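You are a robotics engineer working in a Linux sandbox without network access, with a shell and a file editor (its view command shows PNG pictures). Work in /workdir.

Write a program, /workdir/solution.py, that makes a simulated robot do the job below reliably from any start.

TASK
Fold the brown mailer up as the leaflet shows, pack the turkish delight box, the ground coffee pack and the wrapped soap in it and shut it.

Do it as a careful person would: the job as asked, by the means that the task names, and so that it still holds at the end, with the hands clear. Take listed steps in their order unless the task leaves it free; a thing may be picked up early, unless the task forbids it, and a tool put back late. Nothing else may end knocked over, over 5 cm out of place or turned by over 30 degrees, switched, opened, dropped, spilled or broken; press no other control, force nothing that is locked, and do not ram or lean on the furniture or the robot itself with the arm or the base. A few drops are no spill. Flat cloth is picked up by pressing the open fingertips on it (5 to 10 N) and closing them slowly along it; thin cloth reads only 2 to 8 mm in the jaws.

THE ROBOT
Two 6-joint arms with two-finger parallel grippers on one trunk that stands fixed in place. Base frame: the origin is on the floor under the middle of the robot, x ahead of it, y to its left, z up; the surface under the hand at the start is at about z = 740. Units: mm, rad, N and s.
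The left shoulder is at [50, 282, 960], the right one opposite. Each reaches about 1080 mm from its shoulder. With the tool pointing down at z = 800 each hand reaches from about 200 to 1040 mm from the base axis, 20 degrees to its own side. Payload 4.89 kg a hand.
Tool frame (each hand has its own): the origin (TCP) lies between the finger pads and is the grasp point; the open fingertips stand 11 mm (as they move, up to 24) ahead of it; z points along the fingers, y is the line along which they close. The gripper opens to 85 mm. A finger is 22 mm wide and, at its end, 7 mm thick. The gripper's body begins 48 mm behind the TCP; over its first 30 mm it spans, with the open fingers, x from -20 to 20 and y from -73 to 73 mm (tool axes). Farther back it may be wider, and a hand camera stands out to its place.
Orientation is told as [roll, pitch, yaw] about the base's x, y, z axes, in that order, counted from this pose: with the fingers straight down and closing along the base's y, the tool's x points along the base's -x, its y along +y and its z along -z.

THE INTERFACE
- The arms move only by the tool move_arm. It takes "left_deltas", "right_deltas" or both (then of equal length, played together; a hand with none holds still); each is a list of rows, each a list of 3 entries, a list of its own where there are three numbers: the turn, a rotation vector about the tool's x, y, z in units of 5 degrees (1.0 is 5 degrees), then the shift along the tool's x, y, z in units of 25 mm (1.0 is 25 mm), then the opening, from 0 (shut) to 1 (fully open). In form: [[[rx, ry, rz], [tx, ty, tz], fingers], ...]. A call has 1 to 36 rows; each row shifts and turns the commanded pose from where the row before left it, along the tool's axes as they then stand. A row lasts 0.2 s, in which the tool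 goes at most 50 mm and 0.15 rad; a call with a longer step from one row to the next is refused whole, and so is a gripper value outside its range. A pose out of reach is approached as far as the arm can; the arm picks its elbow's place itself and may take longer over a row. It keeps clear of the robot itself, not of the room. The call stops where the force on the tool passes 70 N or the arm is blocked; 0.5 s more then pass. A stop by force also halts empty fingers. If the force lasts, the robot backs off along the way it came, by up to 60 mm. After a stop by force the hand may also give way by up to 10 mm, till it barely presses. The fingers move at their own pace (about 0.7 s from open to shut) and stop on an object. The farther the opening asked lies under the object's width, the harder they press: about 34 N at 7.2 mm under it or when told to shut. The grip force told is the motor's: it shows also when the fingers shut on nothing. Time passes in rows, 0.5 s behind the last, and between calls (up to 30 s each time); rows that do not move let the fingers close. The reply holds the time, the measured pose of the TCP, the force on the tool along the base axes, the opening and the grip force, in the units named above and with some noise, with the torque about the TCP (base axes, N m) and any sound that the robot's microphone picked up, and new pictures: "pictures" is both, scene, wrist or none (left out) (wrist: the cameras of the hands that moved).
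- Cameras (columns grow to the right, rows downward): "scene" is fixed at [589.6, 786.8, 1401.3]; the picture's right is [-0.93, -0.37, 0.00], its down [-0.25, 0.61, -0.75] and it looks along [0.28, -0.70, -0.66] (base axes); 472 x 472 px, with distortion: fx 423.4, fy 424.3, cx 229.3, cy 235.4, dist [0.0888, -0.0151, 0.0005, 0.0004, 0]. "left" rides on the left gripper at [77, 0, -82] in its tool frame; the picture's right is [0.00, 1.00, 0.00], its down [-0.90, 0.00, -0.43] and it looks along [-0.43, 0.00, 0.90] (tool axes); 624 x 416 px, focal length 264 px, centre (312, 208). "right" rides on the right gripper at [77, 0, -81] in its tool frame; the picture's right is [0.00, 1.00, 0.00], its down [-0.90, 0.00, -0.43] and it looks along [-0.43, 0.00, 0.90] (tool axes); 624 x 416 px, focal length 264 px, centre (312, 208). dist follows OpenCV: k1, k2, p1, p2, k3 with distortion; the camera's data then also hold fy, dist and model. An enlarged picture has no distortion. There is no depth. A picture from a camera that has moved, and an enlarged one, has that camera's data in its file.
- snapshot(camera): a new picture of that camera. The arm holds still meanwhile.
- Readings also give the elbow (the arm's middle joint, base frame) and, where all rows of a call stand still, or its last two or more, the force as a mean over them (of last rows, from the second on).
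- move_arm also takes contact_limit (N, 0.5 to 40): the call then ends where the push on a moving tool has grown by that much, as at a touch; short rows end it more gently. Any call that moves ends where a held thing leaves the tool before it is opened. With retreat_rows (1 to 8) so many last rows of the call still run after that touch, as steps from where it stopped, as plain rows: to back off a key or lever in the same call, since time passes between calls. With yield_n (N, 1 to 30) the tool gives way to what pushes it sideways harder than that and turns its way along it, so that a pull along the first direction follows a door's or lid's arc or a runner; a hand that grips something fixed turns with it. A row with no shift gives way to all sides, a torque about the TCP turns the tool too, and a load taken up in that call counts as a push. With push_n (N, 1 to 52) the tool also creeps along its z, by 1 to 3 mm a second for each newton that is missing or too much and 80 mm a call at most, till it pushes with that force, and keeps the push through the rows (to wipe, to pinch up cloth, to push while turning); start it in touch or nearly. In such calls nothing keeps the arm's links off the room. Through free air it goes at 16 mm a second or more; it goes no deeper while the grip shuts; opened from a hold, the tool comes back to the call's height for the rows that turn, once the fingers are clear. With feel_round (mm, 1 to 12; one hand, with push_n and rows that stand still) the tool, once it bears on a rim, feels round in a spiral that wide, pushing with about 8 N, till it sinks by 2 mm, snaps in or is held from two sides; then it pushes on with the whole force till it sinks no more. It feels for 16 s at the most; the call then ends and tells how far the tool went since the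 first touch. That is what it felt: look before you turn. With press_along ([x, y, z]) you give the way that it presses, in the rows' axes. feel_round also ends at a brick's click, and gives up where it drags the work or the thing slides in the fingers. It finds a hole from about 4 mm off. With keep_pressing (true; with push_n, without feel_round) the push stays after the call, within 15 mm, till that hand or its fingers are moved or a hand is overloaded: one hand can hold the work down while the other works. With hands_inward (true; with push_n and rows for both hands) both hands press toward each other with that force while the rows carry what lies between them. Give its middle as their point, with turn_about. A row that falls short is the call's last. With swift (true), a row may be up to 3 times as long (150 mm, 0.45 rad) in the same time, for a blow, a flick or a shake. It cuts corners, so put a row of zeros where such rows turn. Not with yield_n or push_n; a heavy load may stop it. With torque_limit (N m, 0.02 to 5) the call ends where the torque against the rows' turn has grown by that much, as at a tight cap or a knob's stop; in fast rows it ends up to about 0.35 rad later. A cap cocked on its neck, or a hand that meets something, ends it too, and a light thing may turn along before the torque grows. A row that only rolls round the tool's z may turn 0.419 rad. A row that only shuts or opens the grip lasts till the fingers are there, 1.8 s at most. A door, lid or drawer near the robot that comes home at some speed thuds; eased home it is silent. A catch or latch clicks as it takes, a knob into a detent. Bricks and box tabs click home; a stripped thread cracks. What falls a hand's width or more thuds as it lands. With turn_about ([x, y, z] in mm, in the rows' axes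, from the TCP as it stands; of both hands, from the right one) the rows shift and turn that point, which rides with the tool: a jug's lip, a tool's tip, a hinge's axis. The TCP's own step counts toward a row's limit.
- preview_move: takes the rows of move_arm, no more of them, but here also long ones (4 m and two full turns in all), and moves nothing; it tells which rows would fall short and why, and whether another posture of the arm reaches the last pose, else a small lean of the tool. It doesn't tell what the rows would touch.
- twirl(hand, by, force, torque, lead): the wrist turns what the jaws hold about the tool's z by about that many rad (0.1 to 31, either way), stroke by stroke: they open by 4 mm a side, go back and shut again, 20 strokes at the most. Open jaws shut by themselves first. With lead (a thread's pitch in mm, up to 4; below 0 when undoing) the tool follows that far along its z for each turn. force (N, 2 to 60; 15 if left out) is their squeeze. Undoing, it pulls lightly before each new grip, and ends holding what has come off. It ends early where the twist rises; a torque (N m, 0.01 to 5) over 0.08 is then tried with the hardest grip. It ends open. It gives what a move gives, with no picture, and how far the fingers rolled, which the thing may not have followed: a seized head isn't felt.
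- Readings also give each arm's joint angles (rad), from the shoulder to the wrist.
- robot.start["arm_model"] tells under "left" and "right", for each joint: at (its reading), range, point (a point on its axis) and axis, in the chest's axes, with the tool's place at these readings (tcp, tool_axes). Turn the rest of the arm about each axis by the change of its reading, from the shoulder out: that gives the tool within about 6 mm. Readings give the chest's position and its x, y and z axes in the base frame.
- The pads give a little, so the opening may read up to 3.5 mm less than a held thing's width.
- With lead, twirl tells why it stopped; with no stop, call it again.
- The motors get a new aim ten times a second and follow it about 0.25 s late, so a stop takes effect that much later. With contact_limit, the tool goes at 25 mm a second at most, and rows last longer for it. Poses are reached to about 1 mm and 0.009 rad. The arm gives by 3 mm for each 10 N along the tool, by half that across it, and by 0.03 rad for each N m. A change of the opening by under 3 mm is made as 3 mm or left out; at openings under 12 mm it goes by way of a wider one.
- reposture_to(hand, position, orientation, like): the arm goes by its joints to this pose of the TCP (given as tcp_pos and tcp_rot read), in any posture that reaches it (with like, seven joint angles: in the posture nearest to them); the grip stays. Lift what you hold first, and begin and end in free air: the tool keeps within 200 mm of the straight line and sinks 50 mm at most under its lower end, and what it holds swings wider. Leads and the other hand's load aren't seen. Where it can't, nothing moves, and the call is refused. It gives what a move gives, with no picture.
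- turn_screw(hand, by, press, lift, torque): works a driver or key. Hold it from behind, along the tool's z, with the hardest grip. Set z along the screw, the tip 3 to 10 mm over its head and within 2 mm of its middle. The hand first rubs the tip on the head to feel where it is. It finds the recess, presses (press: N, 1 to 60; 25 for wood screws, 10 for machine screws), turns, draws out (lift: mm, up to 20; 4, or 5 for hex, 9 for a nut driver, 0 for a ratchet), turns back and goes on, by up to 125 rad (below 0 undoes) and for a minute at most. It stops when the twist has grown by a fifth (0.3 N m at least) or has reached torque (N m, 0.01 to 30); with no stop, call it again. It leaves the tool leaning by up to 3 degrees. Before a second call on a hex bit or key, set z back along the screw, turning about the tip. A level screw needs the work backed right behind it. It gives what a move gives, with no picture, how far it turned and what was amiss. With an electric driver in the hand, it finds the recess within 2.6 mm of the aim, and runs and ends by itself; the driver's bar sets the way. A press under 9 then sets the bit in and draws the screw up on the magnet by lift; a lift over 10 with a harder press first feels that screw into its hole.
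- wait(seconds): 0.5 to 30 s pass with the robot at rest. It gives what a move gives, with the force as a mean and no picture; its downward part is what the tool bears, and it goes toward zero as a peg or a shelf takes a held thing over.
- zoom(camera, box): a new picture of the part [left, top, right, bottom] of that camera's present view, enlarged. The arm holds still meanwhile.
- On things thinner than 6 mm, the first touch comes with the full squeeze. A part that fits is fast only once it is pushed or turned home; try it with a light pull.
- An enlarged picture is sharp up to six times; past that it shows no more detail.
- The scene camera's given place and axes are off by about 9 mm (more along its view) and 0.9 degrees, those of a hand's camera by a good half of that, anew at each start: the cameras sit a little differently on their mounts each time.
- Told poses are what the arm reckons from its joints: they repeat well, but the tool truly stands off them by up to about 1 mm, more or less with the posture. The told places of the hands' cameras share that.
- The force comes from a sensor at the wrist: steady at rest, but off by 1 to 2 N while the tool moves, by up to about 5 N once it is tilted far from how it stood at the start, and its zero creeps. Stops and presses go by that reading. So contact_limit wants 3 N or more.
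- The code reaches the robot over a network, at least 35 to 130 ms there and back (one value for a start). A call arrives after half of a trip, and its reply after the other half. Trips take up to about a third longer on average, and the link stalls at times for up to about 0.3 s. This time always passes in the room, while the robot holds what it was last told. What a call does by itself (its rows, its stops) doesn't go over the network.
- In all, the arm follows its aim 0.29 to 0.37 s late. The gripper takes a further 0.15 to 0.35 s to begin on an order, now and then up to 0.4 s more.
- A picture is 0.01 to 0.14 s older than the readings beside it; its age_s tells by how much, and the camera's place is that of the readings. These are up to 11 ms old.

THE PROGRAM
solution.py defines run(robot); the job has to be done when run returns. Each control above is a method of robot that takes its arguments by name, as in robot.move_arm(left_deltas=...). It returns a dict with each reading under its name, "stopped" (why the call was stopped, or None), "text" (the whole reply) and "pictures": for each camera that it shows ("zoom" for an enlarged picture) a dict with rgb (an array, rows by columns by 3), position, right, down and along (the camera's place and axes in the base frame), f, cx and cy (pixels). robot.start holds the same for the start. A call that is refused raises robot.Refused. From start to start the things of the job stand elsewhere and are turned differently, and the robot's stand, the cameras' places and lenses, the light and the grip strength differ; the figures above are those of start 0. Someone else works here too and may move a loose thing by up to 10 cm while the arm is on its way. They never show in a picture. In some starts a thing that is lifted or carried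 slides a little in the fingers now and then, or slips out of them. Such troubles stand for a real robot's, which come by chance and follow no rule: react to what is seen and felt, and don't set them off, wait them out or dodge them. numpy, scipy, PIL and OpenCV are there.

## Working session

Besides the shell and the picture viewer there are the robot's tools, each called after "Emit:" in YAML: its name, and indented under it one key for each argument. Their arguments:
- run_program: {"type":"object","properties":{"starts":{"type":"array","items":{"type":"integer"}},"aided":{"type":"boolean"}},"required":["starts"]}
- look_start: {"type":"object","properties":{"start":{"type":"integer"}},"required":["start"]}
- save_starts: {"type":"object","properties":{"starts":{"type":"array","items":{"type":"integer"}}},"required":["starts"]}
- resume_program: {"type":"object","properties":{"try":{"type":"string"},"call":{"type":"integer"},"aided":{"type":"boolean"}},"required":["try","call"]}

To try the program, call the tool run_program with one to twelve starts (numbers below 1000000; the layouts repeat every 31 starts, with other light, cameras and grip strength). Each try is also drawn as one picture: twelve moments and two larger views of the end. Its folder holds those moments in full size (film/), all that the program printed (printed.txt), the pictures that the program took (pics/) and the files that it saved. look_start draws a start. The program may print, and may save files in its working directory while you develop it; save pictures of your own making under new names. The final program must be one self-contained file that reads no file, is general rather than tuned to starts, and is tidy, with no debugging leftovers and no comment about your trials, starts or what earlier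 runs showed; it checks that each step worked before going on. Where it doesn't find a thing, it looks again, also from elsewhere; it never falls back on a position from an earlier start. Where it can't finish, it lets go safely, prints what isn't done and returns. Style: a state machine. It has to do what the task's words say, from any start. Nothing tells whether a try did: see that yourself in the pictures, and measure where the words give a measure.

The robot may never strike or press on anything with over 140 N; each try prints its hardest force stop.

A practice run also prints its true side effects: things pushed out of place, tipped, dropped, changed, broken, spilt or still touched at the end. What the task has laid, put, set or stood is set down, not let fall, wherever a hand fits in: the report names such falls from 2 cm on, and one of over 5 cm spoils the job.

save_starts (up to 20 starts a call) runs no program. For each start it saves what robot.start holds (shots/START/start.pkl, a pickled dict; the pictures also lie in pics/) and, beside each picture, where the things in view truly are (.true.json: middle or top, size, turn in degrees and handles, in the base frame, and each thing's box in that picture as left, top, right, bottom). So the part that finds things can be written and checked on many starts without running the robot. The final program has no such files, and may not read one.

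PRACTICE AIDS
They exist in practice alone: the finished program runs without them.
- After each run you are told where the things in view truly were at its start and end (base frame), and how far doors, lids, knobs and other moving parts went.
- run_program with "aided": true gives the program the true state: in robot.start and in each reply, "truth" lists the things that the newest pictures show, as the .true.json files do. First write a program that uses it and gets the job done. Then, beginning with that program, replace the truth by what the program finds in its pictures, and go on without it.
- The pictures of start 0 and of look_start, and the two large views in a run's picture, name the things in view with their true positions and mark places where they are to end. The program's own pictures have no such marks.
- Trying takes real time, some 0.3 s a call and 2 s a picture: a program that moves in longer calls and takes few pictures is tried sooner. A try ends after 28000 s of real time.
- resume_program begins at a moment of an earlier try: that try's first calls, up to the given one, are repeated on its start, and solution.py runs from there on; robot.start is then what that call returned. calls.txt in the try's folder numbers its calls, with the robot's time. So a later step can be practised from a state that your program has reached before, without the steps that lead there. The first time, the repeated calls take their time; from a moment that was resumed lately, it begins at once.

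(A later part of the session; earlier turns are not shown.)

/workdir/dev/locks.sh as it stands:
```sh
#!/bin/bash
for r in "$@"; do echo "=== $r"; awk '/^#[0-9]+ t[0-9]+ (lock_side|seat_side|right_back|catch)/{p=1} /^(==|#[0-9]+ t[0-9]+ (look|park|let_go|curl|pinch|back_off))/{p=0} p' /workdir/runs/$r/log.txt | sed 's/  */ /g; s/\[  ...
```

```bash
cd /workdir; cat src/e_states.py
```

```text
# ---------------------------------------------------------------- the job

class State(Enum):
    SURVEY = "finding the mailer and the goods"
    RAISE_BACK = "creasing the back wall"
    STAND_BACK = "standing the back wall up"
    STAND_FRONT = "standing the front wall up"
    FOLD_EARS = "folding the ears in"
    ROLL_SIDES = "rolling the side walls over the ears"
    PACK = "packing the goods"
    CREASE_TUCK = "creasing the tuck flap"
    SHUT = "shutting the lid"
    DONE = "nothing"


class Job(Moves):
    """Each state does one step, checks it and names the next state. A step that fails is tried again."""

    TRIES = 5
    SEEN, SURE = 0.07, 0.11

    def __init__(self, robot):
        super().__init__(robot)
        self.robot = robot
        self.mounts = {side: np.zeros(6) for side in HAND}
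        self.white = self.table = self.tray = None
        self.folds = {}
        self.locked, self.packed = [], []
        self.home = None
        self.failures = 0

    def run(self, state=State.SURVEY):
        while state is not State.DONE:
            try:
                state, self.failures = getattr(self, state.name.lower())(), 0
            except (Trouble, self.robot.Refused) as trouble:
                self.failures += 1
                print(f"Trouble in {state.value}: {trouble}")
                self.withdraw()
                if self.failures == self.TRIES:
                    steps = list(State)
                    print("Not done:", "; ".join(step.value for step in steps[steps.index(state):-1]))
                    return
        print("The mailer is folded, packed and shut.")

    # ---- looking

    def view(self, side, frame=None, way=None):
        if way is not None:
            self.arms.settle(frame, {side: [way]})
        return View(self.robot.snapshot(camera=HAND[side])["pictures"][HAND[side]], self.mounts[side])

    def sight(self, view, doubts):
        """Searches where the mailer was, and all round if it does not show clearly there."""
        near = find_mailer(view, self.box, self.folds, doubts, 12, 5)
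        if near.score > self.SURE:
            return near
        far = find_mailer(view, self.box, self.folds, doubts, 130, 40)
        return far if far.score > 1.15 * near.score else near

    def look(self, side, *doubts, spot=None):
        """Finds the mailer anew and measures the creases that are in doubt. Gives the view."""
        spot = (spot or lookout(side)).shifted(-8 * self.failures, 0, 12 * self.failures)
        for way in (spot, spot, spot.shifted(-40, 40 * side, 90), spot):
            view = self.view(side, self.box, way)
            sighting = self.sight(view, doubts)
            if sighting.score > self.SEEN:
                stayed = sighting.frame.near(self.box, 40, 15)
                self.box, self.folds = sighting.frame, sighting.folds
                if stayed:
                    return view
        raise Trouble("the mailer is not to be seen")

    def check(self, name, least):
        if self.folds[name] < least:
            raise Trouble(f"the {name} crease stands at only {self.folds[name]:.0f} degrees")

    def lies_in_box(self, good):
        def floor_at(point):
            return 3 if np.abs(self.box.local(point)[:2] / (60, 90)).max() < 1 else None
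        views = (self.look(RIGHT, spot=spot) for spot in (lookout(RIGHT), lookout(RIGHT).shifted(25, 70, 0)))
        return any(find_good(view, self.white + TINT_IN_BOX, good, floor_at)[0] > self.SEEN for view in views)

    def floor_at(self, point):
        """The height of what a good lies on at this point, or None off the table and in the box."""
        x, y, _ = self.table.local(point)
        if not 0 < x < 450 or np.abs(self.box.local(point)[:2] / (70, 105)).max() < 1 or abs(y - self.tray.y) > 400:
            return None
        return TRAY_FLOOR if (np.abs(self.tray.local(point)[:2]) < TRAY_HALF).all() else 0

    def good_in(self, view, good):
        score, frame = find_good(view, self.white, good, self.floor_at)
        return easiest(frame) if score > self.SURE else None

    def find_goods(self):
        """Where the goods lie that are not packed yet. The next of them has to show."""
        wanted = GOODS[len(self.packed):]
        for spot in ((-50, 0, 250), (-50, -120, 290), (-50, 120, 290), (-125, 0, 340)):
            view = self.view(RIGHT, self.tray._replace(yaw=0), Way(vec(*spot), tool(0, -8), 85))
            self.tray = find_tray(view, self.white, self.tray) or self.tray
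            lying = {good: self.good_in(view, good) for good in wanted}
            if lying[wanted[0]]:
                return {good: frame for good, frame in lying.items() if frame}
        raise Trouble(f"the {wanted[0].name} is not to be seen")

    # ---- places and holds

    def spot(self, depth, clearance, least):
        """A place so deep on the table and so far to the left of the tray."""
        tray_edge = self.table.local(self.tray.points(TRAY_OUTLINE[0]))[:, 1].max()
        return self.table.child(depth, max(tray_edge + clearance, least))

    def folding_spot(self):
        return self.spot(62, 245, 235)

    def packing_spot(self):
        """On a far table the mailer keeps closer to the tray, so that the right hand still reaches into it."""
        return self.spot(max(63, 690 - self.table.x), ramp(self.table.x, (635, 668), (180, 150)), 150)

    def hold(self, side, name, grip, opening):
        """Takes the mailer by the front wall and sees that the grip sits right."""
        self.pinch(side, name, grip, opening)
        self.look(-side)
        if np.linalg.norm(self.here(side).tip - grip.tip) > 12:
            raise Trouble(f"the grip on the {name} is askew")

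    def hold_blank(self):
        """Slides the flat front wall over the table's edge, where the right hand can take it."""
        if self.arms.holds(RIGHT, "blank"):
            return
        spot = self.folding_spot()
        self.arms.go(spot, {RIGHT: [parked(RIGHT).shifted(-60, -90, 30)]})
        for _ in range(7):
            self.look(LEFT)
            x, y, _ = spot.local(self.box.point(*FLAT_GRIP.tip)) - FLAT_GRIP.tip
            if -13 < x < 4 and -30 < y < 50 and -15 < self.box.yaw - spot.yaw < 28:
                self.go({RIGHT: [FLAT_READY]})
                self.hold(RIGHT, "blank", FLAT_GRIP, 40)
                return self.slide(RIGHT, spot)
            self.drag(spot.child(-4, 0 if np.hypot(x, y) > 8 else 60))
        raise Trouble("the blank does not follow the fingers")

    def hold_box(self, side, spot):
        if not self.arms.holds(side, "front wall"):
            self.let_go(-side)
            self.look(side)
            self.hold(side, "front wall", wall_grip(side), 50)
        self.slide(side, spot)

    def place_box(self):
        if not self.box.near(self.packing_spot(), 12, 5):
            self.hold_box(RIGHT, self.packing_spot())
        self.let_go(RIGHT)
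        self.park(LEFT)

    def hold_wing(self, side):
        if not self.arms.holds(side, "wing"):
            lid = [{"lid": self.folds["lid"]}] if self.arms.holds(-side, "wing") else between("lid", -14, 34)
            self.look(side, lid, between(("wing", side), -10, 90 if self.failures else 50))
            self.go({side: [Way(vec(10, 190 * side, 215), tool(-45 * side, 0, 20 * side), 50)]})
            self.pinch(side, "wing", wing_grip(side, self.folds["wing", side], self.folds["lid"] + self.folds["back"] - 90), 80)

    def withdraw(self):
        """Sets down what is carried, lets go and takes both hands clear."""
        for step, side in ((self.put_back, RIGHT), (self.back_off, RIGHT), (self.back_off, LEFT), (self.park, RIGHT), (self.park, LEFT)):
            try:
                if self.table:
                    step(side)
            except (Trouble, self.robot.Refused) as trouble:
                print("Trouble in withdrawing:", trouble)

    def put_back(self, side):
        home, self.home = self.home, None
        if home and side in self.arms.held:
            self.set_down(home, 115)

    def back_off(self, side):
        self.arms.held.pop(side, None)
        way = self.here(side)
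        if way.tip[2] < 170:
            way = way.opened(min(85, self.arms.width(side) + 12 * (self.arms.width(side) > 1)), 3)
            self.go({side: [way, way.backed(70), way.backed(70).shifted(60 * way.axes[0, 2], 30 * side, 85)]})
            self.arms.aim[side] = self.arms.measured(side)

    # ---- handling the goods

    def make_room(self, good):
        """Gives the good's frame, once the hand has room beside it: what is in the way is moved first."""
        for _ in range(5):
            lying = self.find_goods()
            neighbours = crowding(good, lying[good], lying)
            free = [grip for each in (good, *neighbours) for grip in grips(each, lying[each]) if not crowding(*grip, lying)]
            if not free:
                break
            moved, frame = free[0]
            beside_box = self.box.local(frame.origin)[1] > -200
            if beside_box:
                self.hold_box(RIGHT, self.spot(62, 310, 0))
                self.let_go(RIGHT)
            if at_rim(moved, frame, self.tray):
                self.slide_off_rim(moved, frame)
            elif neighbours or beside_box:
                self.set_aside(moved, frame, lying)
            else:
                return frame
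            self.place_box()
        raise Trouble(f"the fingers have no room beside the {good.name}")

    def slide_off_rim(self, good, frame):
        """Takes a good by its top, above the tray's rim, and slides it away from the rim."""
        away = (self.tray.origin - frame.origin) * (1 if self.floor_at(frame.origin) else -1)
        self.grasp(good, frame, TRAY_RIM + 4.5)
        self.arms.go(ROOM, {RIGHT: [self.arms.where(RIGHT).shifted(*(35 * away / np.linalg.norm(away)))]}, step=8)
        self.release()

    def set_aside(self, good, frame, lying):
        others = [place for other, place in lying.items() if other.name != good.name]
        spots = (self.tray.child(x, y) for x in (0, -50, 50) for y in (0, -50, 50))
        spot = max(spots, key=lambda place: min(map(place.distance, others), default=0))
        self.pick(good, frame)
        self.set_down(self.home._replace(tip=vec(spot.x, spot.y, TRAY_FLOOR + 8)), 50)

    def grasp(self, good, expected, height):
        """Closes the fingers on a good, with their tips at this height."""
        ready = Way(vec(0, 0, height), tool(0, -15), min(85, good.span + 22))
        lying = self.good_in(self.view(RIGHT, expected, Way(vec(0, 0, 72), ready.axes, 85)), good)
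        if not lying or lying.distance(expected) > 12:
            raise Trouble(f"the {good.name} is no longer where it was")
        self.arms.go(lying, {RIGHT: [ready._replace(tip=vec(0, 0, 38))]})
        self.arms.go(lying, {RIGHT: [ready]}, step=5, contact_limit=6)
        grip = self.arms.where(RIGHT, lying).opened(good.span - 4)
        if grip.tip[2] > height + 5:
            raise Trouble(f"the fingers met something on their way to the {good.name}")
        if (self.good_in(self.view(RIGHT), good) or lying).distance(lying) > 15:
            raise Trouble(f"the {good.name} does not lie between the fingers")
        self.arms.go(lying, {RIGHT: [grip._replace(rows=2), grip._replace(rows=2)]})
        self.arms.take(RIGHT, good.name, good.span - 2.8, good.span + 1.5)

    def pick(self, good, frame):
        self.grasp(good, frame, (self.floor_at(frame.origin) or 0) + 8)
        self.home = self.arms.where(RIGHT)
        self.arms.go(ROOM, {RIGHT: [self.home.shifted(0, 0, 38)]})

    def set_down(self, place, height):
        """Carries the held good at this height to a place beside the mailer, and lowers it till it rests there."""
        over = [way.shifted(0, 0, height - way.tip[2]) for way in (self.arms.where(RIGHT), place)]
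        self.arms.go(ROOM, {RIGHT: over + [place.shifted(0, 0, 35)]})
        self.arms.go(ROOM, {RIGHT: [place.shifted(0, 0, -3)]}, step=5, contact_limit=6)
        self.release()

    def lay(self, good):
        """Sets a good on the box's floor. It goes in tilted, so that the hand clears the walls."""
        berth = BERTHS[good]
        grip = Way(vec(0, 0, 8), tool(0, -15), good.span - 4)
        corner = (abs(sin(berth.roll)) * good.span + abs(sin(berth.pitch)) * good.depth) / 2
        laid = grip.turned(rx(berth.roll) @ ry(berth.pitch), vec(0, 0, 0)).shifted(berth.x, berth.y, 3 + corner)
        self.go({RIGHT: [grip.shifted(-15, -245, 43)]})
        self.look(LEFT, spot=parked(LEFT))
        self.go({RIGHT: [grip.shifted(-15, -205, 95), laid.shifted(-12, -12 * np.sign(berth.y), 80)]})
        self.go({RIGHT: [laid.shifted(0, -3 * np.sign(berth.y), 30), laid.shifted(0, 0, 12), laid.shifted(0, 0, -2)]}, step=5, contact_limit=6)
        if self.here(RIGHT).tip[2] > laid.tip[2] + 34:
            raise Trouble(f"the {good.name} met something on its way into the mailer")
        self.release()

    def release(self):
        self.home = None
        del self.arms.held[RIGHT]
        free = self.here(RIGHT).opened(self.arms.width(RIGHT) + 7)
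        self.go({RIGHT: [free._replace(rows=4), free._replace(rows=2), free.backed(30), free.backed(110)]})

    # ---- the states

    def survey(self):
        self.arms.go(ROOM, {RIGHT: [Way(vec(560, -300, 260), tool(), 85)]})
        for y, height in ((260, 280), (420, 340), (60, 340)):
            view = self.view(LEFT, ROOM, Way(vec(630, y, height), tool(0, -5), 85))
            sighting = find_mailer(view, Frame(770, y, 0), {}, (), 170, 60)
            if sighting.score > self.SEEN:
                break
        else:
            raise Trouble("the mailer is not to be seen")
        blank = sighting.frame._replace(yaw=0)
        lefts = [self.view(LEFT, blank, lookout(LEFT).turned(rz(yaw), vec(45, 70, 0)).shifted(0, y, rise))
                 for yaw, y, rise in ((55, -60, -30), (0, -40, 0), (-60, -40, 50))]
        self.arms.go(blank, {LEFT: [parked(LEFT).shifted(-30, 40, 60)]})
        rights = [self.view(RIGHT, blank, way) for way in (Way(vec(-50, -130, 235), tool(0, -12, -20), 85), Way(vec(10, -150, 215), tool(55, -12, -18), 85))]
        left, frame, _ = calibrate(lefts, [], sighting.frame)
        right, self.box, score = calibrate(rights, lefts, frame)
        if score < self.SEEN:
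            raise Trouble("the views of the blank do not agree")
        self.mounts = {LEFT: left, RIGHT: right}
        self.white = white_balance(rights[0], self.box)
        view.remount(left)
        table = find_table([view, *lefts], white_balance(view, self.box), self.box)
        if not table:
            raise Trouble("the table's edge is not to be seen")
        for y in (-160, -300, -30):
            self.tray = find_tray(self.view(RIGHT, table, Way(vec(120, y, 260), tool(0, -8), 85)), self.white, table.child(195, y))
            if self.tray:
                self.table = table
                return State.RAISE_BACK
        raise Trouble("the tray is not to be seen")

    def raise_back(self):
        self.hold_blank()
        self.bend_back_wall()
        self.park(LEFT)
        self.folds["back"] = 30
        self.look(LEFT, between("back", 0, 60))
        self.check("back", 20)
        return State.STAND_BACK

    def stand_back(self):
        self.hold_blank()
        self.park(LEFT)
        self.push_back_wall()
        self.park(LEFT)
        self.folds.update({"back": 94, (EAR[BACK], LEFT): -37, (EAR[BACK], RIGHT): -37})
        self.look(LEFT, between("back", 40, 110))
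        self.check("back", 85)
        return State.STAND_FRONT

    def stand_front(self):
        if self.failures:
            self.look(LEFT, between("front", -10, 110))
        flat = self.folds.get("front", 0) < 25
        if flat:
            self.hold_blank()
        else:
            self.go({RIGHT: [FLAT_READY]})
        self.park(LEFT)
        self.hold_side_down()
        if flat:
            self.bend_front_wall()
            self.folds["front"] = 50
        self.push_front_wall()
        self.arms.unpress(LEFT)
        self.park(LEFT, RIGHT)
        self.folds.update({"front": 92, (EAR[FRONT], LEFT): -37, (EAR[FRONT], RIGHT): -37})
        self.look(LEFT, between("front", 30, 110), between("back", 80, 104))
        self.park(LEFT)
        self.check("front", 82)
        return State.FOLD_EARS

    def open_ears(self, side):
        return [end for end in EAR if self.folds[EAR[end], side] < 68]

    def fold_ears(self):
        side = LEFT if self.open_ears(LEFT) else RIGHT
        self.hold_box(-side, self.folding_spot())
        for end in self.open_ears(side):
            self.park(side)
            self.push_ear(side, end)
            self.folds[EAR[end], side] = 85
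        ears = (between((name, side), -45, -21) + between((name, side), 21, 105) for name in EAR.values())
        self.look(side, between("back", 70, 100), *ears, spot=parked(side))
        if self.open_ears(side):
            raise Trouble(f"an ear on the {HAND[side]} stands out")
        return State.FOLD_EARS if self.open_ears(RIGHT) else State.ROLL_SIDES

    def roll_sides(self):
        side = LEFT if self.locked else RIGHT
        if self.failures:
            self.look(side, side_shapes(side))
            self.park(side)
        self.hold_box(-side, self.folding_spot())
        self.right_back_wall(side)
        self.arms.heard = ""
        if self.folds.get(("top", side), 0) + self.folds.get(("inner", side), 0) < 50:
            self.curl_side(side)
        else:
            self.catch_side(side)
        self.lock_side(side)
        self.seat_side(side)
        self.folds.update({"back": 89, **{(name, side): 90 for name in (*SIDE_PANELS, *EAR.values())}})
        if "click" not in self.arms.heard:
            raise Trouble(f"the tabs on the {HAND[side]} did not click home")
        self.locked.append(side)
        return State.PACK if len(self.locked) == 2 else State.ROLL_SIDES

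    def pack(self):
        good = GOODS[len(self.packed)]
        self.place_box()
        if not (self.failures and self.lies_in_box(good)):
            self.pick(good, self.make_room(good))
            self.lay(good)
            if not self.lies_in_box(good):
                raise Trouble(f"the {good.name} is not to be seen in the mailer")
        self.packed.append(good)
        return State.CREASE_TUCK if len(self.packed) == len(GOODS) else State.PACK

    def crease_tuck(self):
        self.place_box()
        self.hold_wing(RIGHT)
        self.push_tuck()
        self.folds.update({"tuck": 60, "lid": 87 - self.folds["back"], ("wing", RIGHT): 8})
        self.look(LEFT, between("tuck", 0, 90), spot=lookout(LEFT).shifted(70, 20, 80))
        self.check("tuck", 45)
        return State.SHUT

    def shut(self):
        if self.folds["lid"] > 35:
            self.look(RIGHT, lid_shapes())
        if self.folds["lid"] < 35:
            self.hold_wing(RIGHT)
            self.hold_wing(LEFT)
            self.enter_wings({side: self.folds["wing", side] for side in HAND})
            self.folds.update({"lid": 45, ("wing", LEFT): 89, ("wing", RIGHT): 89})
            self.leave_wing(RIGHT)
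            self.take_lid(43, 62)
            self.leave_wing(LEFT)
        elif self.folds["lid"] < 77:
            self.take_lid(self.folds["lid"], self.folds["tuck"])
        self.press_lid(tucked=self.folds["lid"] >= 77)
        self.park(LEFT, RIGHT)
        self.folds.update({"lid": 90, "tuck": 89})
        self.look(LEFT, lid_shapes())
        self.park(LEFT)
        self.check("lid", 86)
        return State.DONE


def run(robot):
    Job(robot).run()
```

```bash
cd /workdir; cat src/d_job.py; cat src/b_arms.py
```

```text
# ---------------------------------------------------------------- the moves, in the mailer's frame

FRONT, BACK = -1, 1
EAR = {FRONT: "front ear", BACK: "back ear"}
LID_HINGE = vec(61.5, 0, 64.5)
FLAT_GRIP = Way(vec(-95, -15, 1.5), ry(-90) @ tool(90, 0, -35), 0)
FLAT_READY = FLAT_GRIP.shifted(10, -60, 110).opened(40)
CURL = ((26, 26, 50, 0, 7), (40, 40, 48, 0, 7), (60, 60, 45, 0, 7), (78, 80, 42, 0, 7),
        (90, 105, 40, 20, 7), (90, 130, 36, 50, 7), (90, 155, 32, 64, 4), (90, 172, 30, 62, 0))
Berth = namedtuple("Berth", "x y roll pitch")
BERTHS = {DELIGHT: Berth(4, 50, 15, 0), COFFEE: Berth(28, -30, -8, -3), SOAP: Berth(-21, -29, -5, 7)}


def parked(side):
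    return Way(vec(-50, 200 * side, 175), tool(0, -10, 25 * side), 85)


def lookout(side):
    return Way(vec(-38, 70 * side, 225), tool(0, -10, 12 * side), 85)


def wall_grip(side):
    return Way(vec(-61.5, 42 * side, 27), tool(-90 * side, 0, 28 * side), 0)


def wing_grip(side, wing, lid):
    grip = Way(LID_HINGE + vec(0, 122 * side, 70), tool(-90 * side, 0, 30 * side), 0)
    return grip.turned(rz(wing * side), LID_HINGE + vec(0, 87.3 * side, 0)).turned(ry(-lid), LID_HINGE)


def wall_push(end, angle, radius, y, axes):
    """The fingertips on the outer face of the front or the back wall."""
    along, normal = vec(end * cos(angle), 0, sin(angle)), vec(end * sin(angle), 0, -cos(angle))
    return touching(vec(end * 61.5, y, 1.5) + radius * along + 1.5 * normal, normal, axes)


def inner_face(side, outer, inner):
    """The point that is pushed on the inner wall, by the directions of the outer and the inner wall."""
    top = min(outer + 90, inner)
    y, z = (vec(98.2, 1.5) + 63.2 * vec(cos(outer), sin(outer)) + 6.6 * vec(cos(top), sin(top))
            + 46 * vec(cos(inner), sin(inner)) + 1.5 * vec(sin(inner), -cos(inner)))
    return vec(0, y * side, z)


def curl(side, outer, inner, lean, width, pad):
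    """The inner finger on the inner wall, with so much of the finger between its pad and the wall."""
    axes = tool(0, -15, lean * side)
    return Way(inner_face(side, outer, inner) + side * axes[:, 1] * (width / 2 + pad), axes, width)


def straddle(lid, tuck, on_lid, on_tuck, wider=0):
    """One fingertip on the lid and one on the tuck flap, so far from the crease between them."""
    back = LID_HINGE + ry(-lid) @ vec(1.5, -5, 118.9 - on_lid)
    front = LID_HINGE + ry(-lid) @ (vec(0, -5, 118.9) + ry(-tuck) @ vec(1.5, 0, on_tuck))
    turn = ry(np.degrees(np.arctan2(front[2] - back[2], back[0] - front[0])))
    return Way((back + front) / 2 + turn @ vec(wider / 2, 9, 5), turn @ tool(90, 0, -32), np.linalg.norm(back - front) + wider)


class Moves:
    """What the hands do to the mailer, which stands in the frame `box`."""

    def __init__(self, robot):
        self.arms = Arms(robot)
        self.box = None

    def go(self, paths, **options):
        return self.arms.go(self.box, paths, **options)

    def settle(self, paths):
        self.arms.settle(self.box, paths)

    def here(self, side):
        return self.arms.where(side, self.box)

    def park(self, *sides):
        paths = {side: [parked(side)] for side in sides if np.linalg.norm(self.here(side).tip - parked(side).tip) > 12}
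        if paths:
            self.settle(paths)

    def pinch(self, side, name, way, opening):
        """Takes a panel between the pads, and the mailer lines up with them."""
        ready = way.opened(opening)
        self.settle({side: [ready.backed(65), ready.backed(45)]})
        if self.go({side: [ready]}, step=5, contact_limit=12):
            raise Trouble(f"the fingers met something on their way to the {name}")
        self.go({side: [way.opened(8, 4), way.opened(0), way.opened(0, 2)]})
        self.arms.take(side, name, 1.2, 5)

    def let_go(self, side):
        if self.arms.held.pop(side, None):
            way = self.here(side).opened(36, 2)
            self.go({side: [way, way.opened(36).backed(60), way.shifted(0, 110 * side, 110)]})
        self.park(side)

    def drag(self, goal):
        """Slides the blank with two fingertips, which slip: it lags a little, and turns only as it travels."""
        down = Way(vec(15, 0, -2), tool(0, -10), 85)
        travel = self.box.distance(goal)
        turn = np.clip(goal.yaw - self.box.yaw, -0.14 * travel, 0.14 * travel)
        shift = self.box.local(goal.point(*FLAT_GRIP.tip)) - FLAT_GRIP.turned(rz(turn), down.tip).tip
        end = down.turned(rz(2.4 * turn), down.tip).shifted(*(shift * (1.17 + 5 / np.linalg.norm(shift))))
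        self.go({LEFT: [down.shifted(0, 0, 35), down.shifted(0, 0, 10), down._replace(rows=2)]})
        self.go({LEFT: [end._replace(rows=int(np.linalg.norm(shift) / 9) + 2), end.shifted(0, 0, 12), end.shifted(0, 0, 22), end.shifted(0, 0, 60)]})
        self.box = self.box.child(*shift[:2], turn)

    def slide(self, side, goal):
        """Brings the held mailer to another place."""
        if not self.box.near(goal, 6, 1.5):
            grip, self.box = self.here(side), goal
            self.go({side: [grip]}, step=12)

    def bend_back_wall(self):
        """Lifts the base by the front wall while the left hand pins the back wall down."""
        def swing(angles):
            self.go({RIGHT: [grip.turned(ry(angle), vec(61.5, 0, 1.5)) for angle in angles]})
        grip = self.here(RIGHT)
        pin = touching(vec(108, 55, 3), vec(0, 0, 1), tool(-90, 18, 10))
        self.go({LEFT: [pin.shifted(0, 0, 80), pin.shifted(0, 0, 8), pin.shifted(0, 0, -3.5)._replace(rows=3)]})
        swing([*range(7, 85, 7), *range(77, 34, -7)])
        self.go({LEFT: [pin.shifted(0, 0, 25), pin.shifted(0, 170, 60)]})
        swing(range(28, -1, -7))

    def flatten(self, side, end, y, axes):
        """Presses a wall over as far as it goes, so that it springs back to upright."""
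        low = wall_push(end, 160, 54, y, axes)
        for height in (11, 7, 3):
            low = low._replace(tip=vec(*low.tip[:2], height))
            self.go({side: [low._replace(rows=4), low._replace(rows=10)]})
            if self.box.local(self.arms.measured(side).tip)[2] < 22:
                break
        self.go({side: [wall_push(end, 140, 56, y, axes)._replace(rows=3)]})

    def push_back_wall(self):
        def arc(angle, radius=120, y=118):
            axes = tool(0, ramp(angle, (30, 90), (-15, 8)), ramp(y, (10, 118), (8, ramp(angle, (90, 135), (60, 30)))))
            return wall_push(BACK, angle, radius, y, axes)
        inward = [arc(135, 120, 60), arc(138, 105, 10), arc(140, 56, 10)]
        self.go({LEFT: [Way(vec(30, 215, 140), arc(17).axes, 0), arc(17).shifted(-30, 50, 50), arc(17).shifted(-10, 45, 0), arc(17)]})
        self.go({LEFT: [arc(angle) for angle in range(27, 136, 9)] + inward})
        self.flatten(LEFT, BACK, 10, inward[-1].axes)
        self.go({LEFT: inward[1::-1] + [arc(angle) for angle in range(135, 89, -15)] + [arc(90).shifted(0, 90, 0)]})

    def hold_side_down(self):
        way = touching(vec(8, 196, 4), vec(0, 0, 1), tool(-90, 0, 20))._replace(width=70)
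        self.go({LEFT: [way.shifted(0, 0, 70), way.shifted(0, 0, 12), way._replace(rows=2)]})
        self.arms.press(LEFT, 32)

    def bend_front_wall(self):
        grip = self.here(RIGHT)
        swing = [grip.turned(ry(angle), vec(-61.5, 0, 1.5)) for angle in [*range(8, 105, 8), *range(96, 55, -8)]]
        self.go({RIGHT: swing})
        del self.arms.held[RIGHT]
        self.go({RIGHT: [swing[-1].opened(30, 2), swing[-1].opened(30).backed(55)]})

    def push_front_wall(self):
        def arc(angle):
            return wall_push(FRONT, angle, ramp(angle, (90, 140), (48, 56)), -25, tool(90, ramp(angle, (60, 140), (-60, -16)), -22))
        self.go({RIGHT: [arc(25).backed(30), arc(35)] + [arc(angle) for angle in range(50, 141, 10)]})
        self.flatten(RIGHT, FRONT, -25, arc(140).axes)
        self.go({RIGHT: [arc(angle) for angle in range(125, 79, -15)] + [arc(80).shifted(-10, 0, 60)]})

    def push_ear(self, side, end):
        def arc(angle):
            along, normal = vec(-end * sin(angle), side * cos(angle), 0), vec(end * cos(angle), side * sin(angle), 0)
            if end == BACK:
                height, axes = 20, tool(0, ramp(angle, (20, 70), (0, -14)), 53 * side)
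            else:
                height, axes = 28, tool(0, ramp(angle, (90, 160), (-15, -4)), side * ramp(angle, (90, 160), (25, 10)))
            way = touching(vec(end * 61.5, 95 * side, 0) + 41 * along + 1.5 * normal, normal, axes)
            return way._replace(tip=vec(*way.tip[:2], height))
        start = arc(0).shifted(58 * end, -6 * side, 0)
        self.go({side: [start.backed(85), start]})
        self.go({side: [arc(angle) for angle in range(0, 166, 15)] + [arc(165)._replace(rows=2)]})
        self.go({side: [arc(150).backed(5), arc(140).backed(40), arc(135).backed(150)]})

    def right_back_wall(self, side):
        """Pushes the back wall upright by the lid's wing, or its ear would stand too high for the side to roll over it."""
        def arc(angle):
            return wall_push(BACK, angle, 120, 118 * side, tool(0, -4, 52 * side))
        self.go({side: [Way(vec(30, 215 * side, 150), arc(68).axes, 0), arc(68).shifted(0, 70 * side, 10), arc(68),
                        arc(95)._replace(rows=6), arc(95)._replace(rows=2), arc(90), arc(88).shifted(0, 90 * side, 0)]})

    def curl_side(self, side):
        """The other hand tips the mailer so that a finger gets under the side, lifts it and curls it over the ears."""
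        stages = [curl(side, *stage) for stage in CURL]
        grip = self.here(-side)
        tilted = [grip.turned(rx(angle * side), vec(0, -99 * side, 0)) for angle in (7, 14)]
        under = Way(vec(0, 205 * side, 36), tool(0, -15, 50 * side), 0)
        self.go({-side: tilted, side: [under.shifted(0, 60 * side, 60), under.shifted(0, 45 * side, 4)]})
        self.go({side: [under]})
        self.go({-side: [tilted[0], grip], side: stages[:1]})
        if self.arms.force(-side)[2] > 13:
            raise Trouble("the front wall has slid in the fingers")
        self.go({side: stages[1:]}, step=20)

    def catch_side(self, side):
        """Takes a curled side that has sprung open between the fingers again."""
        outside = Way(vec(0, 150 * side, 65), tool(0, -15, 55 * side), 85)
        self.go({side: [outside.backed(70).shifted(0, 0, 30), outside.backed(40), outside]})
        self.go({side: [outside.shifted(0, -73 * side, 0), curl(side, *CURL[-1])]}, step=10)

    def lock_side(self, side):
        """Squeezes the inner wall to the outer one. The inner finger rises, so that the tabs ride over the floor."""
        def clamp(inner):
            lean = ramp(inner, (195, 243, 270), (30, -6, 2))
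            axes, point = tool(0, -15, lean * side), inner_face(side, 90, inner)
            point[2] = max(point[2], ramp(inner, (243, 270), (24, 26)))
            width = (100 - abs(point[1])) / cos(lean)
            return Way(point + side * axes[:, 1] * width / 2, axes, width, 2)
        for angles in ((185, 200, 215, 225, 235, 243), (250, 257), (263, 270)):
            self.go({side: [clamp(inner) for inner in angles]})
        if self.arms.width(side) > 27:
            raise Trouble(f"the {HAND[side]} side is jammed between the fingers")

    def seat_side(self, side):
        """While the fingers hold the two walls together, the palm presses on their top till the tabs are in their slots."""
        over = Way(vec(38, 95 * side, 29), tool(0, -45), 15)
        for _ in range(3):
            self.go({side: [over]}, step=10)
            self.go({side: [over.opened(0, 1), over.opened(0, 3)]})
            thickness = self.arms.width(side)
            if 6 < thickness < 14:
                self.go({side: [over.opened(8, 2), over.opened(8).shifted(0, 0, -29)]}, step=2, contact_limit=39)
            if thickness < 6 or "click" in self.arms.heard:
                break
        free = self.here(side).shifted(0, 0, 5).opened(30)
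        self.go({side: [free._replace(rows=3), free.backed(40), free.backed(60).shifted(0, 0, 50), free.shifted(-60, 90 * side, 110)]})
        if not 6 < thickness < 14:
            raise Trouble(f"the {HAND[side]} inner wall does not lie against the outer one")

    def push_tuck(self):
        def arc(angle):
            turn = ry(3 - angle)
            point = LID_HINGE + ry(3) @ vec(0, -68, 118.9) + turn @ vec(1.5, 0, 44)
            return touching(point, turn @ vec(1, 0, 0), tool(0, ramp(angle, (0, 120), (8, -12)), 20))
        start = arc(0).shifted(25, 0, 0)
        self.go({LEFT: [Way(vec(0, 150, 280), start.axes, 0), start.shifted(0, 0, 55), start]})
        self.go({LEFT: [arc(angle) for angle in range(0, 121, 12)], RIGHT: [wing_grip(RIGHT, 8, -3)]})
        self.go({LEFT: [arc(angle) for angle in range(105, 59, -15)] + [arc(60).shifted(-10, 0, 35), arc(60).shifted(-10, 190, 35)]})

    def enter_wings(self, wings):
        """Both hands turn the wings in, from these angles, and tip the lid till the wings are between the side walls."""
        self.go({side: [wing_grip(side, angle, -3) for angle in np.linspace(wings[side], 96, 13)] for side in HAND})
        self.go({side: [wing_grip(side, 96, angle) for angle in range(0, 46, 5)] for side in HAND})

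    def leave_wing(self, side):
        last = wing_grip(side, 88, 45)
        del self.arms.held[side]
        self.go({side: [last, last.opened(24, 2), last.opened(24).backed(42), Way(vec(-80, 190 * side, 170), tool(0, -30, 15 * side), 24)]})

    def take_lid(self, lid, tuck):
        """The right hand straddles the lid and the tuck flap, so that the lid cannot spring back and draw the wings out."""
        first = straddle(lid, tuck, 22, 37, 20)
        self.settle({RIGHT: [first.shifted(-10, -130, 45), first.shifted(0, 0, 35), first.shifted(0, 0, 14)]})
        self.go({RIGHT: [first, straddle(min(lid + 1, 54), tuck + 4, 22, 37)]}, step=10)

    def press_lid(self, tucked):
        """With the left hand behind the box, the right bends the tuck flap in and brings the lid down."""
        def push(lid, slope, width):
            back = LID_HINGE + ry(-lid) @ vec(1.5, -5, 71)
            return Way(back + ry(slope) @ vec(-width / 2, 9, 5), ry(slope) @ tool(90, 0, -32), width)
        stop = Way(vec(72.5, 15, 36), tool(0, 28, 20), 85)
        self.go({LEFT: [Way(vec(50, 200, 90), stop.axes, 85), stop.shifted(14, 150, 10), stop.shifted(12, 0, 3), stop]})
        paths = ([straddle(47, 75, 24, 37), straddle(54, 80, 32, 36)],
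                 [straddle(54, 95, 42, 34), straddle(54, 105, 46, 33), straddle(54, 118, 48, 32)],
                 [straddle(62, 117, 48, 32), straddle(70, 108, 48, 32)],
                 [push(70, -12, 62), push(71, -5, 75), push(74, 2, 75), push(93, 2, 75)])
        if tucked:
            self.settle({RIGHT: [push(55, 2, 75)]})
            paths = [paths[-1][-1:]]
        for path in paths:
            if self.go({RIGHT: path}, step=5, contact_limit=18):
                break
        end = self.here(RIGHT)
        self.go({RIGHT: [end.shifted(-5, 0, 50), end.shifted(0, -150, 120)],
                 LEFT: [stop.shifted(12, 0, 5), stop.shifted(14, 150, 10), Way(vec(50, 200, 90), stop.axes, 85)]})

# ---------------------------------------------------------------- arms

Hold = namedtuple("Hold", "name least")


class Arms:
    """Moves the fingertips of both hands along waypoints."""

    def __init__(self, robot):
        self.robot = robot
        self.reply = robot.start
        self.aim = {}
        for side in HAND:
            self.aim[side] = self.measured(side, 0 if self.grip(side) > 5 else min(85, self.width(side)))
        self.held = {}
        self.heard = ""

    def reading(self, side, name):
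        return self.reply[f"{HAND[side]}_{name}"]

    def width(self, side):
        return self.reading(side, "grip_width")

    def grip(self, side):
        return self.reading(side, "finger_force")

    def force(self, side):
        return vec(*self.reading(side, "wrist_force"))

    def measured(self, side, width=None):
        width = self.aim[side].width if width is None else width
        axes = Rotation.from_euler("xyz", self.reading(side, "tcp_rot")).as_matrix() @ DOWN
        return Way(vec(*self.reading(side, "tcp_pos")) + axes[:, 2] * tip_ahead(width), axes, width)

    def where(self, side, frame=ROOM):
        return frame.local_way(self.aim[side])

    @staticmethod
    def spread(start, ways, step):
        """One waypoint for each row of a move."""
        rows = []
        for way in ways:
            turn = Rotation.from_matrix(start.axes.T @ way.axes).as_rotvec()
            shift = way.tip - start.tip
            count = way.rows or int(np.ceil(max(1, np.linalg.norm(shift) / step - 0.01, np.linalg.norm(turn) / 0.14,
                                                abs(way.width - start.width) / 30)))
            for share in np.arange(1, count + 1) / count:
                rows.append(Way(start.tip + share * shift, start.axes @ Rotation.from_rotvec(share * turn).as_matrix(),
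                                start.width + share * (way.width - start.width)))
            start = way
        return rows

    @staticmethod
    def deltas(start, rows):
        out = []
        for row in rows:
            turn = Rotation.from_matrix(start.axes.T @ row.axes).as_rotvec()
            shift = row.tip - row.axes[:, 2] * tip_ahead(row.width) - start.tip + start.axes[:, 2] * tip_ahead(start.width)
            out.append([(np.degrees(turn) / 5).tolist(), (start.axes.T @ shift / 25).tolist(), float(np.clip(row.width / 85, 0, 1))])
            start = row
        return out

    def shortfall(self):
        """By about how many mm the last move fell short of a pose."""
        gaps = re.findall(r"short by ([\d.]+) mm and ([\d.]+) rad", self.reply["text"])
        unknown = np.inf if "out of reach" in self.reply["text"] else 0
        return max((1 + float(shift) + 150 * float(turn) for shift, turn in gaps), default=unknown)

    def go(self, frame, paths, step=44, **options):
        """Runs the paths {side: waypoints} together. Tells whether a touch ended them."""
        rows = {side: self.spread(self.aim[side], [frame.way(way) for way in ways], step) for side, ways in paths.items()}
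        count = max(map(len, rows.values()))
        rows = {side: path + path[-1:] * (count - len(path)) for side, path in rows.items()}
        done = 0
        while done < count:
            chunk = {side: path[done:done + 36] for side, path in rows.items()}
            deltas = {f"{HAND[side]}_deltas": self.deltas(self.aim[side], path) for side, path in chunk.items()}
            self.reply = self.robot.move_arm(**deltas, **options)
            self.heard += self.reply["text"]
            self.aim.update({side: path[-1] for side, path in chunk.items()})
            why, short = self.reply["stopped"], self.shortfall()
            found = re.search(r"(?:stopped in|the arm can:) row (\d+)", (why or "") + self.reply["text"])
            row = int(found.group(1)) if found else 36
            if why or short:
                for side in HAND if why else chunk:
                    self.aim[side] = self.measured(side, chunk[side][:row][-1].width if side in chunk else None)
            self.check_holds()
            done += row
            if why and "held thing left" in why:
                if done >= count:
                    self.go(ROOM, {side: [ROOM.local_way(path[-1])] for side, path in rows.items()})
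            elif why and "contact_limit" in options:
                return True
            elif why or short > 12:
                raise Trouble(why or "a pose is out of reach")
        return False

    def settle(self, frame, paths):
        """A move that ends in free air, where the reckoned pose is pulled towards the measured one."""
        self.go(frame, {side: ways + ways[-1:] for side, ways in paths.items()})
        for side in paths:
            self.aim[side] = self.spread(self.measured(side), [self.aim[side]._replace(rows=3)], 1)[0]

    def take(self, side, name, least, most):
        """Notes that a hand holds a thing, if the jaws stand at its width."""
        if not (least <= self.width(side) <= most and self.grip(side) > 3):
            raise Trouble(f"the {HAND[side]} hand missed the {name}")
        self.held[side] = Hold(name, least)

    def holds(self, side, name):
        return side in self.held and self.held[side].name == name

    def check_holds(self):
        for side, hold in list(self.held.items()):
            if self.width(side) < hold.least or self.grip(side) < 3:
                del self.held[side]
                raise Trouble(f"the {hold.name} slipped out of the {HAND[side]} hand")

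    def press(self, side, force):
        """Presses straight down with the fingertips and keeps pressing, with no sideways strain."""
        options = dict(push_n=force, keep_pressing=True, press_along=(self.aim[side].axes.T @ vec(0, 0, -1)).tolist())
        self.go(ROOM, {side: [self.where(side)._replace(rows=6)]}, **options)
        strain = self.force(side) * vec(1, 1, 0)
        if np.linalg.norm(strain) > 0.15 * force:
            eased = self.where(side).shifted(*(0.3 * strain))
            self.go(ROOM, {side: [eased._replace(rows=2), eased._replace(rows=2)]}, **options)
        if self.force(side)[2] < 0.6 * force:
            raise Trouble("the fingertips do not bear on the card")

    def unpress(self, side, height=35):
        lifted = self.where(side).shifted(0, 0, height)
        self.go(ROOM, {side: [lifted._replace(rows=3), lifted]})
        self.aim[side] = self.measured(side)
```

```bash
cd /workdir; ls runs | tail -15; ls runs/$(ls runs | tail -1); cat dev/r_all.py; cat dev/aid.py; cat dev/lg.sh dev/pk.sh
```

```text
031_start33
031_start34
031_start35
031_start36
032_start34
033_start34
034_start34
035_start37
035_start38
035_start39
035_start40
035_start41
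035_start42
035_start64
035_start65
calls.txt
data.pkl
film
film.png
log.txt
pics
printed.txt
solution.py
states.txt
def run(robot):
    job, spy = instrument(robot, override=False)
    job.TRIES = 5
    job.run()
    if spy.aided: log(spy.peek())


# ================================================================ DEVELOPMENT AID
import sys, pickle, time, traceback
np.set_printoptions(precision=1, suppress=True, linewidth=200)
_log = open('log.txt', 'w')
def log(*a): print(*a, file=_log, flush=True)
SHORT = lambda k: {'lid': 'LID'}.get(k, ''.join(w[0] for w in k.split()).upper())
TNAME = {'front': 'front wall', 'back': 'back wall', 'lid': 'lid', 'tuck': 'tuck flap', **{(a, s): f'{HAND[s]} {b}' for s in HAND for a, b in
         {'front ear': 'front ear', 'back ear': 'back ear', 'outer': 'outer wall', 'top': 'wall top', 'inner': 'inner wall', 'wing': 'lid wing'}.items()}}
class Spy:
    """wraps the robot: counts calls, keeps the truth"""
    def __init__(s, r, base=0):
        s.r = r; s.start = r.start; s.Refused = r.Refused; s.n = base; s.truth = {}; s.fresh = {}; s.note(r.start); s.aided = 'truth' in r.start; s.t = 0
    def note(s, rep):
        s.t = rep.get('t', 0)
        if rep.get('truth'):
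            s.fresh = {t['name'].replace('brown mailer ', ''): t for t in rep['truth']}; s.truth.update(s.fresh)
    def __getattr__(s, k):
        def f(**kw):
            rep = getattr(s.r, k)(**kw); s.n += 1; s.note(rep)
            odd = [l for l in rep['text'].split('\n') if l and not l.startswith(('t:', 'left_', 'right_', 'chest', 'truth')) and 'joints allow' not in l]
            if odd and (k not in ('snapshot', 'zoom') or 'heard' in rep['text']): log('      TEXT', ' | '.join(odd)[:330])
            return rep
        return f
    def frame(s):
        T = s.truth; t = T['brown mailer']; th = t['yaw'] + 90; F = s.fresh
        if 'left outer wall' in F and 'right outer wall' in F:
            d = vec(*T['left outer wall']['pivot']) - vec(*T['right outer wall']['pivot']); th = np.degrees(np.arctan2(-d[0], d[1]))
        return Frame(t['centre'][0], t['centre'][1], (th + 90) % 180 - 90)
    def good(s, g):
        t = s.truth[g.name]
        return Frame(t['centre'][0], t['centre'][1], (t['yaw'] + (0 if g.name == DELIGHT.name else 90) + 70) % 180 - 70)
    def peek(s):
        s.snapshot(camera='scene'); f = s.frame()
        return f"({f.x:.0f},{f.y:.0f},{f.yaw:.1f}) t{s.truth['brown mailer']['tilt']} " + ' '.join(f"{SHORT(k)}={t['now']:.0f}" for k, t in sorted(s.fresh.items()) if abs(t.get('now', 0)) > 2.5)
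def fs(f): return f"({f.x:.1f},{f.y:.1f},{f.yaw:.1f})" if f is not None else 'None'
def instrument(robot, peek=True, override=True, base=0):
    G = globals(); spy = Spy(robot, base); job = Job(spy); A = job.arms; go = A.go; data = []
    peek = peek and spy.aided; override = override and spy.aided
    def keep(**k):
        data.append(k); pickle.dump(data, open('data.pkl', 'wb'))
    def caller():
        fr = sys._getframe(2)
        while fr.f_code.co_name in ('go', 'go2', 'view', 'view2', 'settle', '<genexpr>', 'found_again'): fr = fr.f_back
        return fr.f_code.co_name
    def go2(frame, paths, *a, **k):
        try: return go(frame, paths, *a, **k)
        finally:
            box = job.box or ROOM; R = rz(-box.yaw); who = caller()
            log(f"#{spy.n} t{A.reply['t']:.0f} {who}", *[f"{HAND[h][0]}:{box.local(A.measured(h).tip)} e{R @ (A.measured(h).tip - A.aim[h].tip)} F{R @ A.force(h)} w{A.width(h)}" for h in paths])
            if peek and who not in ('look', 'survey', 'park'):
                log('      ', spy.peek())
                if who in ('grasp', 'pick', 'lay', 'release', 'set_down', 'slide_off_rim'): log('      ', *[f"{g.name.split()[1]}{spy.frame().local(vec(*spy.truth[g.name]['centre']))} y{spy.good(g).yaw - spy.frame().yaw:.0f} t{spy.truth[g.name]['tilt']}" + ('' if g.name in spy.fresh else '?') for g in GOODS if g.name in spy.truth], 'tray', spy.truth.get('cream goods tray', {}).get('centre'))
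    A.go = go2
    view = job.view
    def view2(side, *a, **k):
        v = view(side, *a, **k); v.n = spy.n; v.side = side; seen = dict(spy.fresh)
        if spy.aided: spy.snapshot(camera='scene'); spy.fresh = {**spy.fresh, **seen}
        keep(kind='view', n=v.n, side=side, who=caller(), mount=job.mounts[side], truth=dict(spy.truth), fresh=list(spy.fresh), frame=tuple(spy.frame()) if spy.aided else None,
             hands={h: tuple(A.measured(h)) for h in HAND}, widths={h: A.width(h) for h in HAND}, box=job.box and tuple(job.box), folds=dict(job.folds), white=job.white,
             table=job.table and tuple(job.table), tray=job.tray and tuple(job.tray), packed=len(job.packed), camera={k: x for k, x in v.picture.items() if k != 'rgb'})
        return v
    job.view = view2
    fm, fg, cal, ft, fy = (G[k] for k in ('find_mailer', 'find_good', 'calibrate', 'find_table', 'find_tray'))
    def find_mailer(v, guess, folds, doubts, reach, turn):
        t0 = time.process_time(); s = fm(v, guess, folds, doubts, reach, turn); unsure = [k for o in doubts for k in o[0]]
        keep(kind='mailer', n=v.n, guess=tuple(guess), folds=dict(folds), doubts=doubts, reach=reach, turn=turn, got=(tuple(s.frame), s.folds, s.score))
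        msg = f"  SEE #{v.n} {HAND[v.side]} {fs(s.frame)} score {s.score:.3f} {time.process_time() - t0:.1f}s"
        if not spy.aided: log(msg, *[f"{SHORT(TNAME[k])}={s.folds[k]:.0f}" for k in unsure]); return s
        f = spy.frame(); an = {k: spy.truth[TNAME[k]]['now'] for k in unsure}
        bad = not s.frame.near(f, 4 if job.table else 25, 2) or s.score <= Job.SEEN or any(abs(s.folds[k] - an[k]) > 6 for k in an)
        log(msg, 'err', vec(*s.frame) - f, *[f"{SHORT(TNAME[k])}={s.folds[k]:.0f}/{an[k]:.0f}" for k in an], 'WRONG' * bool(bad))
        if bad and override and f.near(guess, reach + 8, turn + 5): return Sighting(f, {**folds, **an}, 1)
        return s
    def find_good(v, white, good, floor_at):
        score, fr = fg(v, white, good, floor_at); keep(kind='good', n=v.n, good=good.name, got=(score, fr and tuple(fr)))
        if not spy.aided: log(f"  GOOD #{v.n} {good.name} {fs(fr)} score {score:.3f}"); return score, fr
        f = spy.good(good); f = f._replace(yaw=f.yaw + 90 * (good not in GOODS))
        if floor_at(f.origin) is None: log(f"  GOOD #{v.n} {good.name} not here; got {fs(fr)} {score:.3f}", 'WRONG' * bool(score > Job.SEEN)); return (0, None) if override else (score, fr)
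        err = None if fr is None else vec(fr.x - f.x, fr.y - f.y, (fr.yaw - f.yaw + 90) % 180 - 90)
        bad = err is None or score <= Job.SURE or np.abs(err).max() > 4
        log(f"  GOOD #{v.n} {good.name} {fs(fr)} score {score:.3f} err", err, 'WRONG' * bool(bad))
        return (1, f) if bad and override else (score, fr)
    def calibrate(*a):
        t0 = time.process_time(); out = cal(*a); log('  CAL', out[0], fs(out[1]), f'{out[2]:.3f} {time.process_time() - t0:.1f}s', 'err', vec(*out[1]) - spy.frame() if spy.aided else ''); return out
    def find_table(*a):
        out = ft(*a); log('  TABLE', fs(out)); return out
    def find_tray(*a):
        out = fy(*a); t = spy.truth.get('cream goods tray'); log('  TRAY', fs(out), t and (t['centre'], t['yaw']))
        if override and (out is None or np.linalg.norm(out.origin[:2] - t['centre'][:2]) > 15): log('  WRONG'); return Frame(*t['centre'][:2], (t['yaw'] + 45) % 90 - 45)
        return out
    G.update(find_mailer=find_mailer, find_good=find_good, calibrate=calibrate, find_table=find_table, find_tray=find_tray)
    for st in list(State)[:-1]:
        def wrap(name, fn):
            def f():
                log(f'== {name} at call {spy.n} t{spy.t:.0f}')
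                open('states.txt', 'a').write(repr((spy.n, name, {k: v for k, v in job.__dict__.items() if k not in ('robot', 'arms') and not callable(v)}, A.held)).replace('\n', '') + '\n')
                try: return fn()
                except Exception as e: log('TROUBLE', repr(e)); raise
            return f
        setattr(job, st.name.lower(), wrap(st.name.lower(), getattr(job, st.name.lower())))
    return job, spy
def resumed(robot, line, **k):
    n, name, D, held = eval(line, {**globals(), 'array': np.array, 'np': np})
    job, spy = instrument(robot, base=n, **k); job.__dict__.update(D); job.arms.held = held
    if spy.aided: log(spy.peek())
    return job, spy, State[name.upper()]
def inject(job, who, nth, rows, loose=(), shove=None):
    """the nth move made by the function `who` ends after so many rows; the hands in `loose` lose their hold"""
    A = job.arms; move = A.robot.move_arm; left = [nth]
    def move_arm(**kw):
        fr = sys._getframe(1)
        while fr.f_code.co_name in ('go', 'go2', 'settle', 'move_arm'): fr = fr.f_back
        left[0] -= fr.f_code.co_name == who
        if left[0]: return move(**kw)
        left[0] = -1; A.reply = move(**{k: v[:rows] if k.endswith('deltas') else v for k, v in kw.items()})
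        if loose: A.reply = move(**{f'{HAND[s]}_deltas': [[[0, 0, 0], [0, 0, 0], min(1, (A.width(s) + 12) / 85)]] * 3 for s in loose})
        for s in HAND: A.aim[s] = A.measured(s, 0 if A.grip(s) > 5 and A.width(s) < 6 else min(85, A.width(s)))
        for s in loose: A.held.pop(s, None)
        log('INJECTED', who, A.robot.peek() if A.robot.aided else ''); raise Trouble('injected')
    A.robot.move_arm = move_arm
def until(job, state, last):
    """runs from the state till `last` is through"""
    fn = getattr(job, last)
    def stop():
        out = fn(); return out if out.name.lower() == last else State.DONE
    setattr(job, last, stop); job.run(state)
#!/bin/bash
# usage: lg.sh RUN FROM_REGEX TO_REGEX [sed-expression]
awk "!p&&/$2/{p=1;print;next} p{print} p&&/$3/{exit}" /workdir/runs/$1/log.txt | sed "s/  */ /g; s/\[ /[/g; s/\. / /g; s/ t0 / /; s/; the commanded pose is now the measured one//; $4" | awk '/^[#=]/{printf "\n%s",$0;next}{printf " |%s",$0}' | cut -c1-${W:-250}; echo
#!/bin/bash
sed "s/  */ /g; s/\[ /[/g; s/\. / /g; s/ t0 / /; s/([0-9]*,[0-9]*,[-0-9.]*) .*W=.*//; s/; the commanded pose.*//" /workdir/runs/$1/log.txt | awk '/^[#=]/{printf "\n%s",$0;next}{printf " |%s",$0}' | grep -E "${2:-.}" | cut -c1-${W:-300}; echo
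```

```bash
cd /workdir; for s in 64 65 37 38 39 40 41 42; do echo "--- $s"; grep -E "TEXT" runs/035_start$s/log.txt | sed 's/  */ /g' | cut -c1-110 | sed 's/[0-9.]\+/N/g' | sort | uniq -c | sort -rn | head -8; grep -E "SEE" runs/035_start$s/log.txt | awk '{for(i=1;i<=NF;i++) if($i=="score") print $(i+1)}' | sort -n | head -3 | tr '\n' ' '; echo; cat runs/035_start$s/printed.txt | head; done
```

```text
--- 64
      2  TEXT stopped in row N (left hand): the held thing left the tool; the commanded pose is now the measured one
      2  TEXT heard: click, click
      1  TEXT stopped in row N (left hand): the force on the tool changed by as much as was asked; the commanded pose
0.100 0.100 0.115 
The mailer is folded, packed and shut.
--- 65
      1  TEXT stopped in row N (right hand): the held thing left the tool; the commanded pose is now the measured one
      1  TEXT stopped in row N (right hand): the force on the tool changed by as much as was asked; the commanded pos
      1  TEXT stopped in row N (left hand): the held thing left the tool; the commanded pose is now the measured one
      1  TEXT heard: click, click | stopped in row N (right hand): the force on the tool changed by as much as was as
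      1  TEXT heard: click, click | stopped in row N (left hand): the force on the tool changed by as much as was ask
0.077 0.077 0.100 
The mailer is folded, packed and shut.
--- 37
      1  TEXT stopped in row N (left hand): the held thing left the tool; the commanded pose is now the measured one
      1  TEXT heard: click, click | stopped in row N (right hand): the force on the tool changed by as much as was as
      1  TEXT heard: click, click | stopped in row N (left hand): the force on the tool changed by as much as was ask
0.095 0.095 0.115 
The mailer is folded, packed and shut.
--- 38
      4  TEXT stopped in row N (right hand): the held thing left the tool; the commanded pose is now the measured one
      2  TEXT stopped in row N (right hand): the force on the tool changed by as much as was asked; the commanded pos
      1  TEXT stopped in row N (left hand): the held thing left the tool; the commanded pose is now the measured one
      1  TEXT heard: click, click | stopped in row N (left hand): the force on the tool changed by as much as was ask
      1  TEXT heard: click, click
0.101 0.101 0.104 
The mailer is folded, packed and shut.
--- 39
      1  TEXT stopped in row N (left hand): the held thing left the tool; the commanded pose is now the measured one
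      1  TEXT heard: click, click | stopped in row N (right hand): the force on the tool changed by as much as was as
      1  TEXT heard: click, click | stopped in row N (left hand): the force on the tool changed by as much as was ask
0.118 0.128 0.130 
The mailer is folded, packed and shut.
--- 40
      2  TEXT stopped in row N (left hand): the held thing left the tool; the commanded pose is now the measured one
      1  TEXT stopped in row N (right hand): the force on the tool changed by as much as was asked; the commanded pos
      1  TEXT heard: click, click | stopped in row N (right hand): the force on the tool changed by as much as was as
      1  TEXT heard: click, click | stopped in row N (left hand): the force on the tool changed by as much as was ask
0.110 0.113 0.113 
The mailer is folded, packed and shut.
--- 41
      1  TEXT stopped in row N (right hand): the held thing left the tool; the commanded pose is now the measured one
      1  TEXT stopped in row N (left hand): the held thing left the tool; the commanded pose is now the measured one
      1  TEXT heard: click, click | stopped in row N (right hand): the force on the tool changed by as much as was as
      1  TEXT heard: click, click | stopped in row N (left hand): the force on the tool changed by as much as was ask
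0.099 0.099 0.116 
The mailer is folded, packed and shut.
--- 42
      1  TEXT stopped in row N (right hand): the held thing left the tool; the commanded pose is now the measured one
      1  TEXT stopped in row N (left hand): the held thing left the tool; the commanded pose is now the measured one
      1  TEXT heard: click, click | stopped in row N (right hand): the force on the tool changed by as much as was as
      1  TEXT heard: click, click | stopped in row N (left hand): the force on the tool changed by as much as was ask
0.116 0.121 0.126 
Trouble in packing the goods: the wrapped soap is no longer where it was
The mailer is folded, packed and shut.
```

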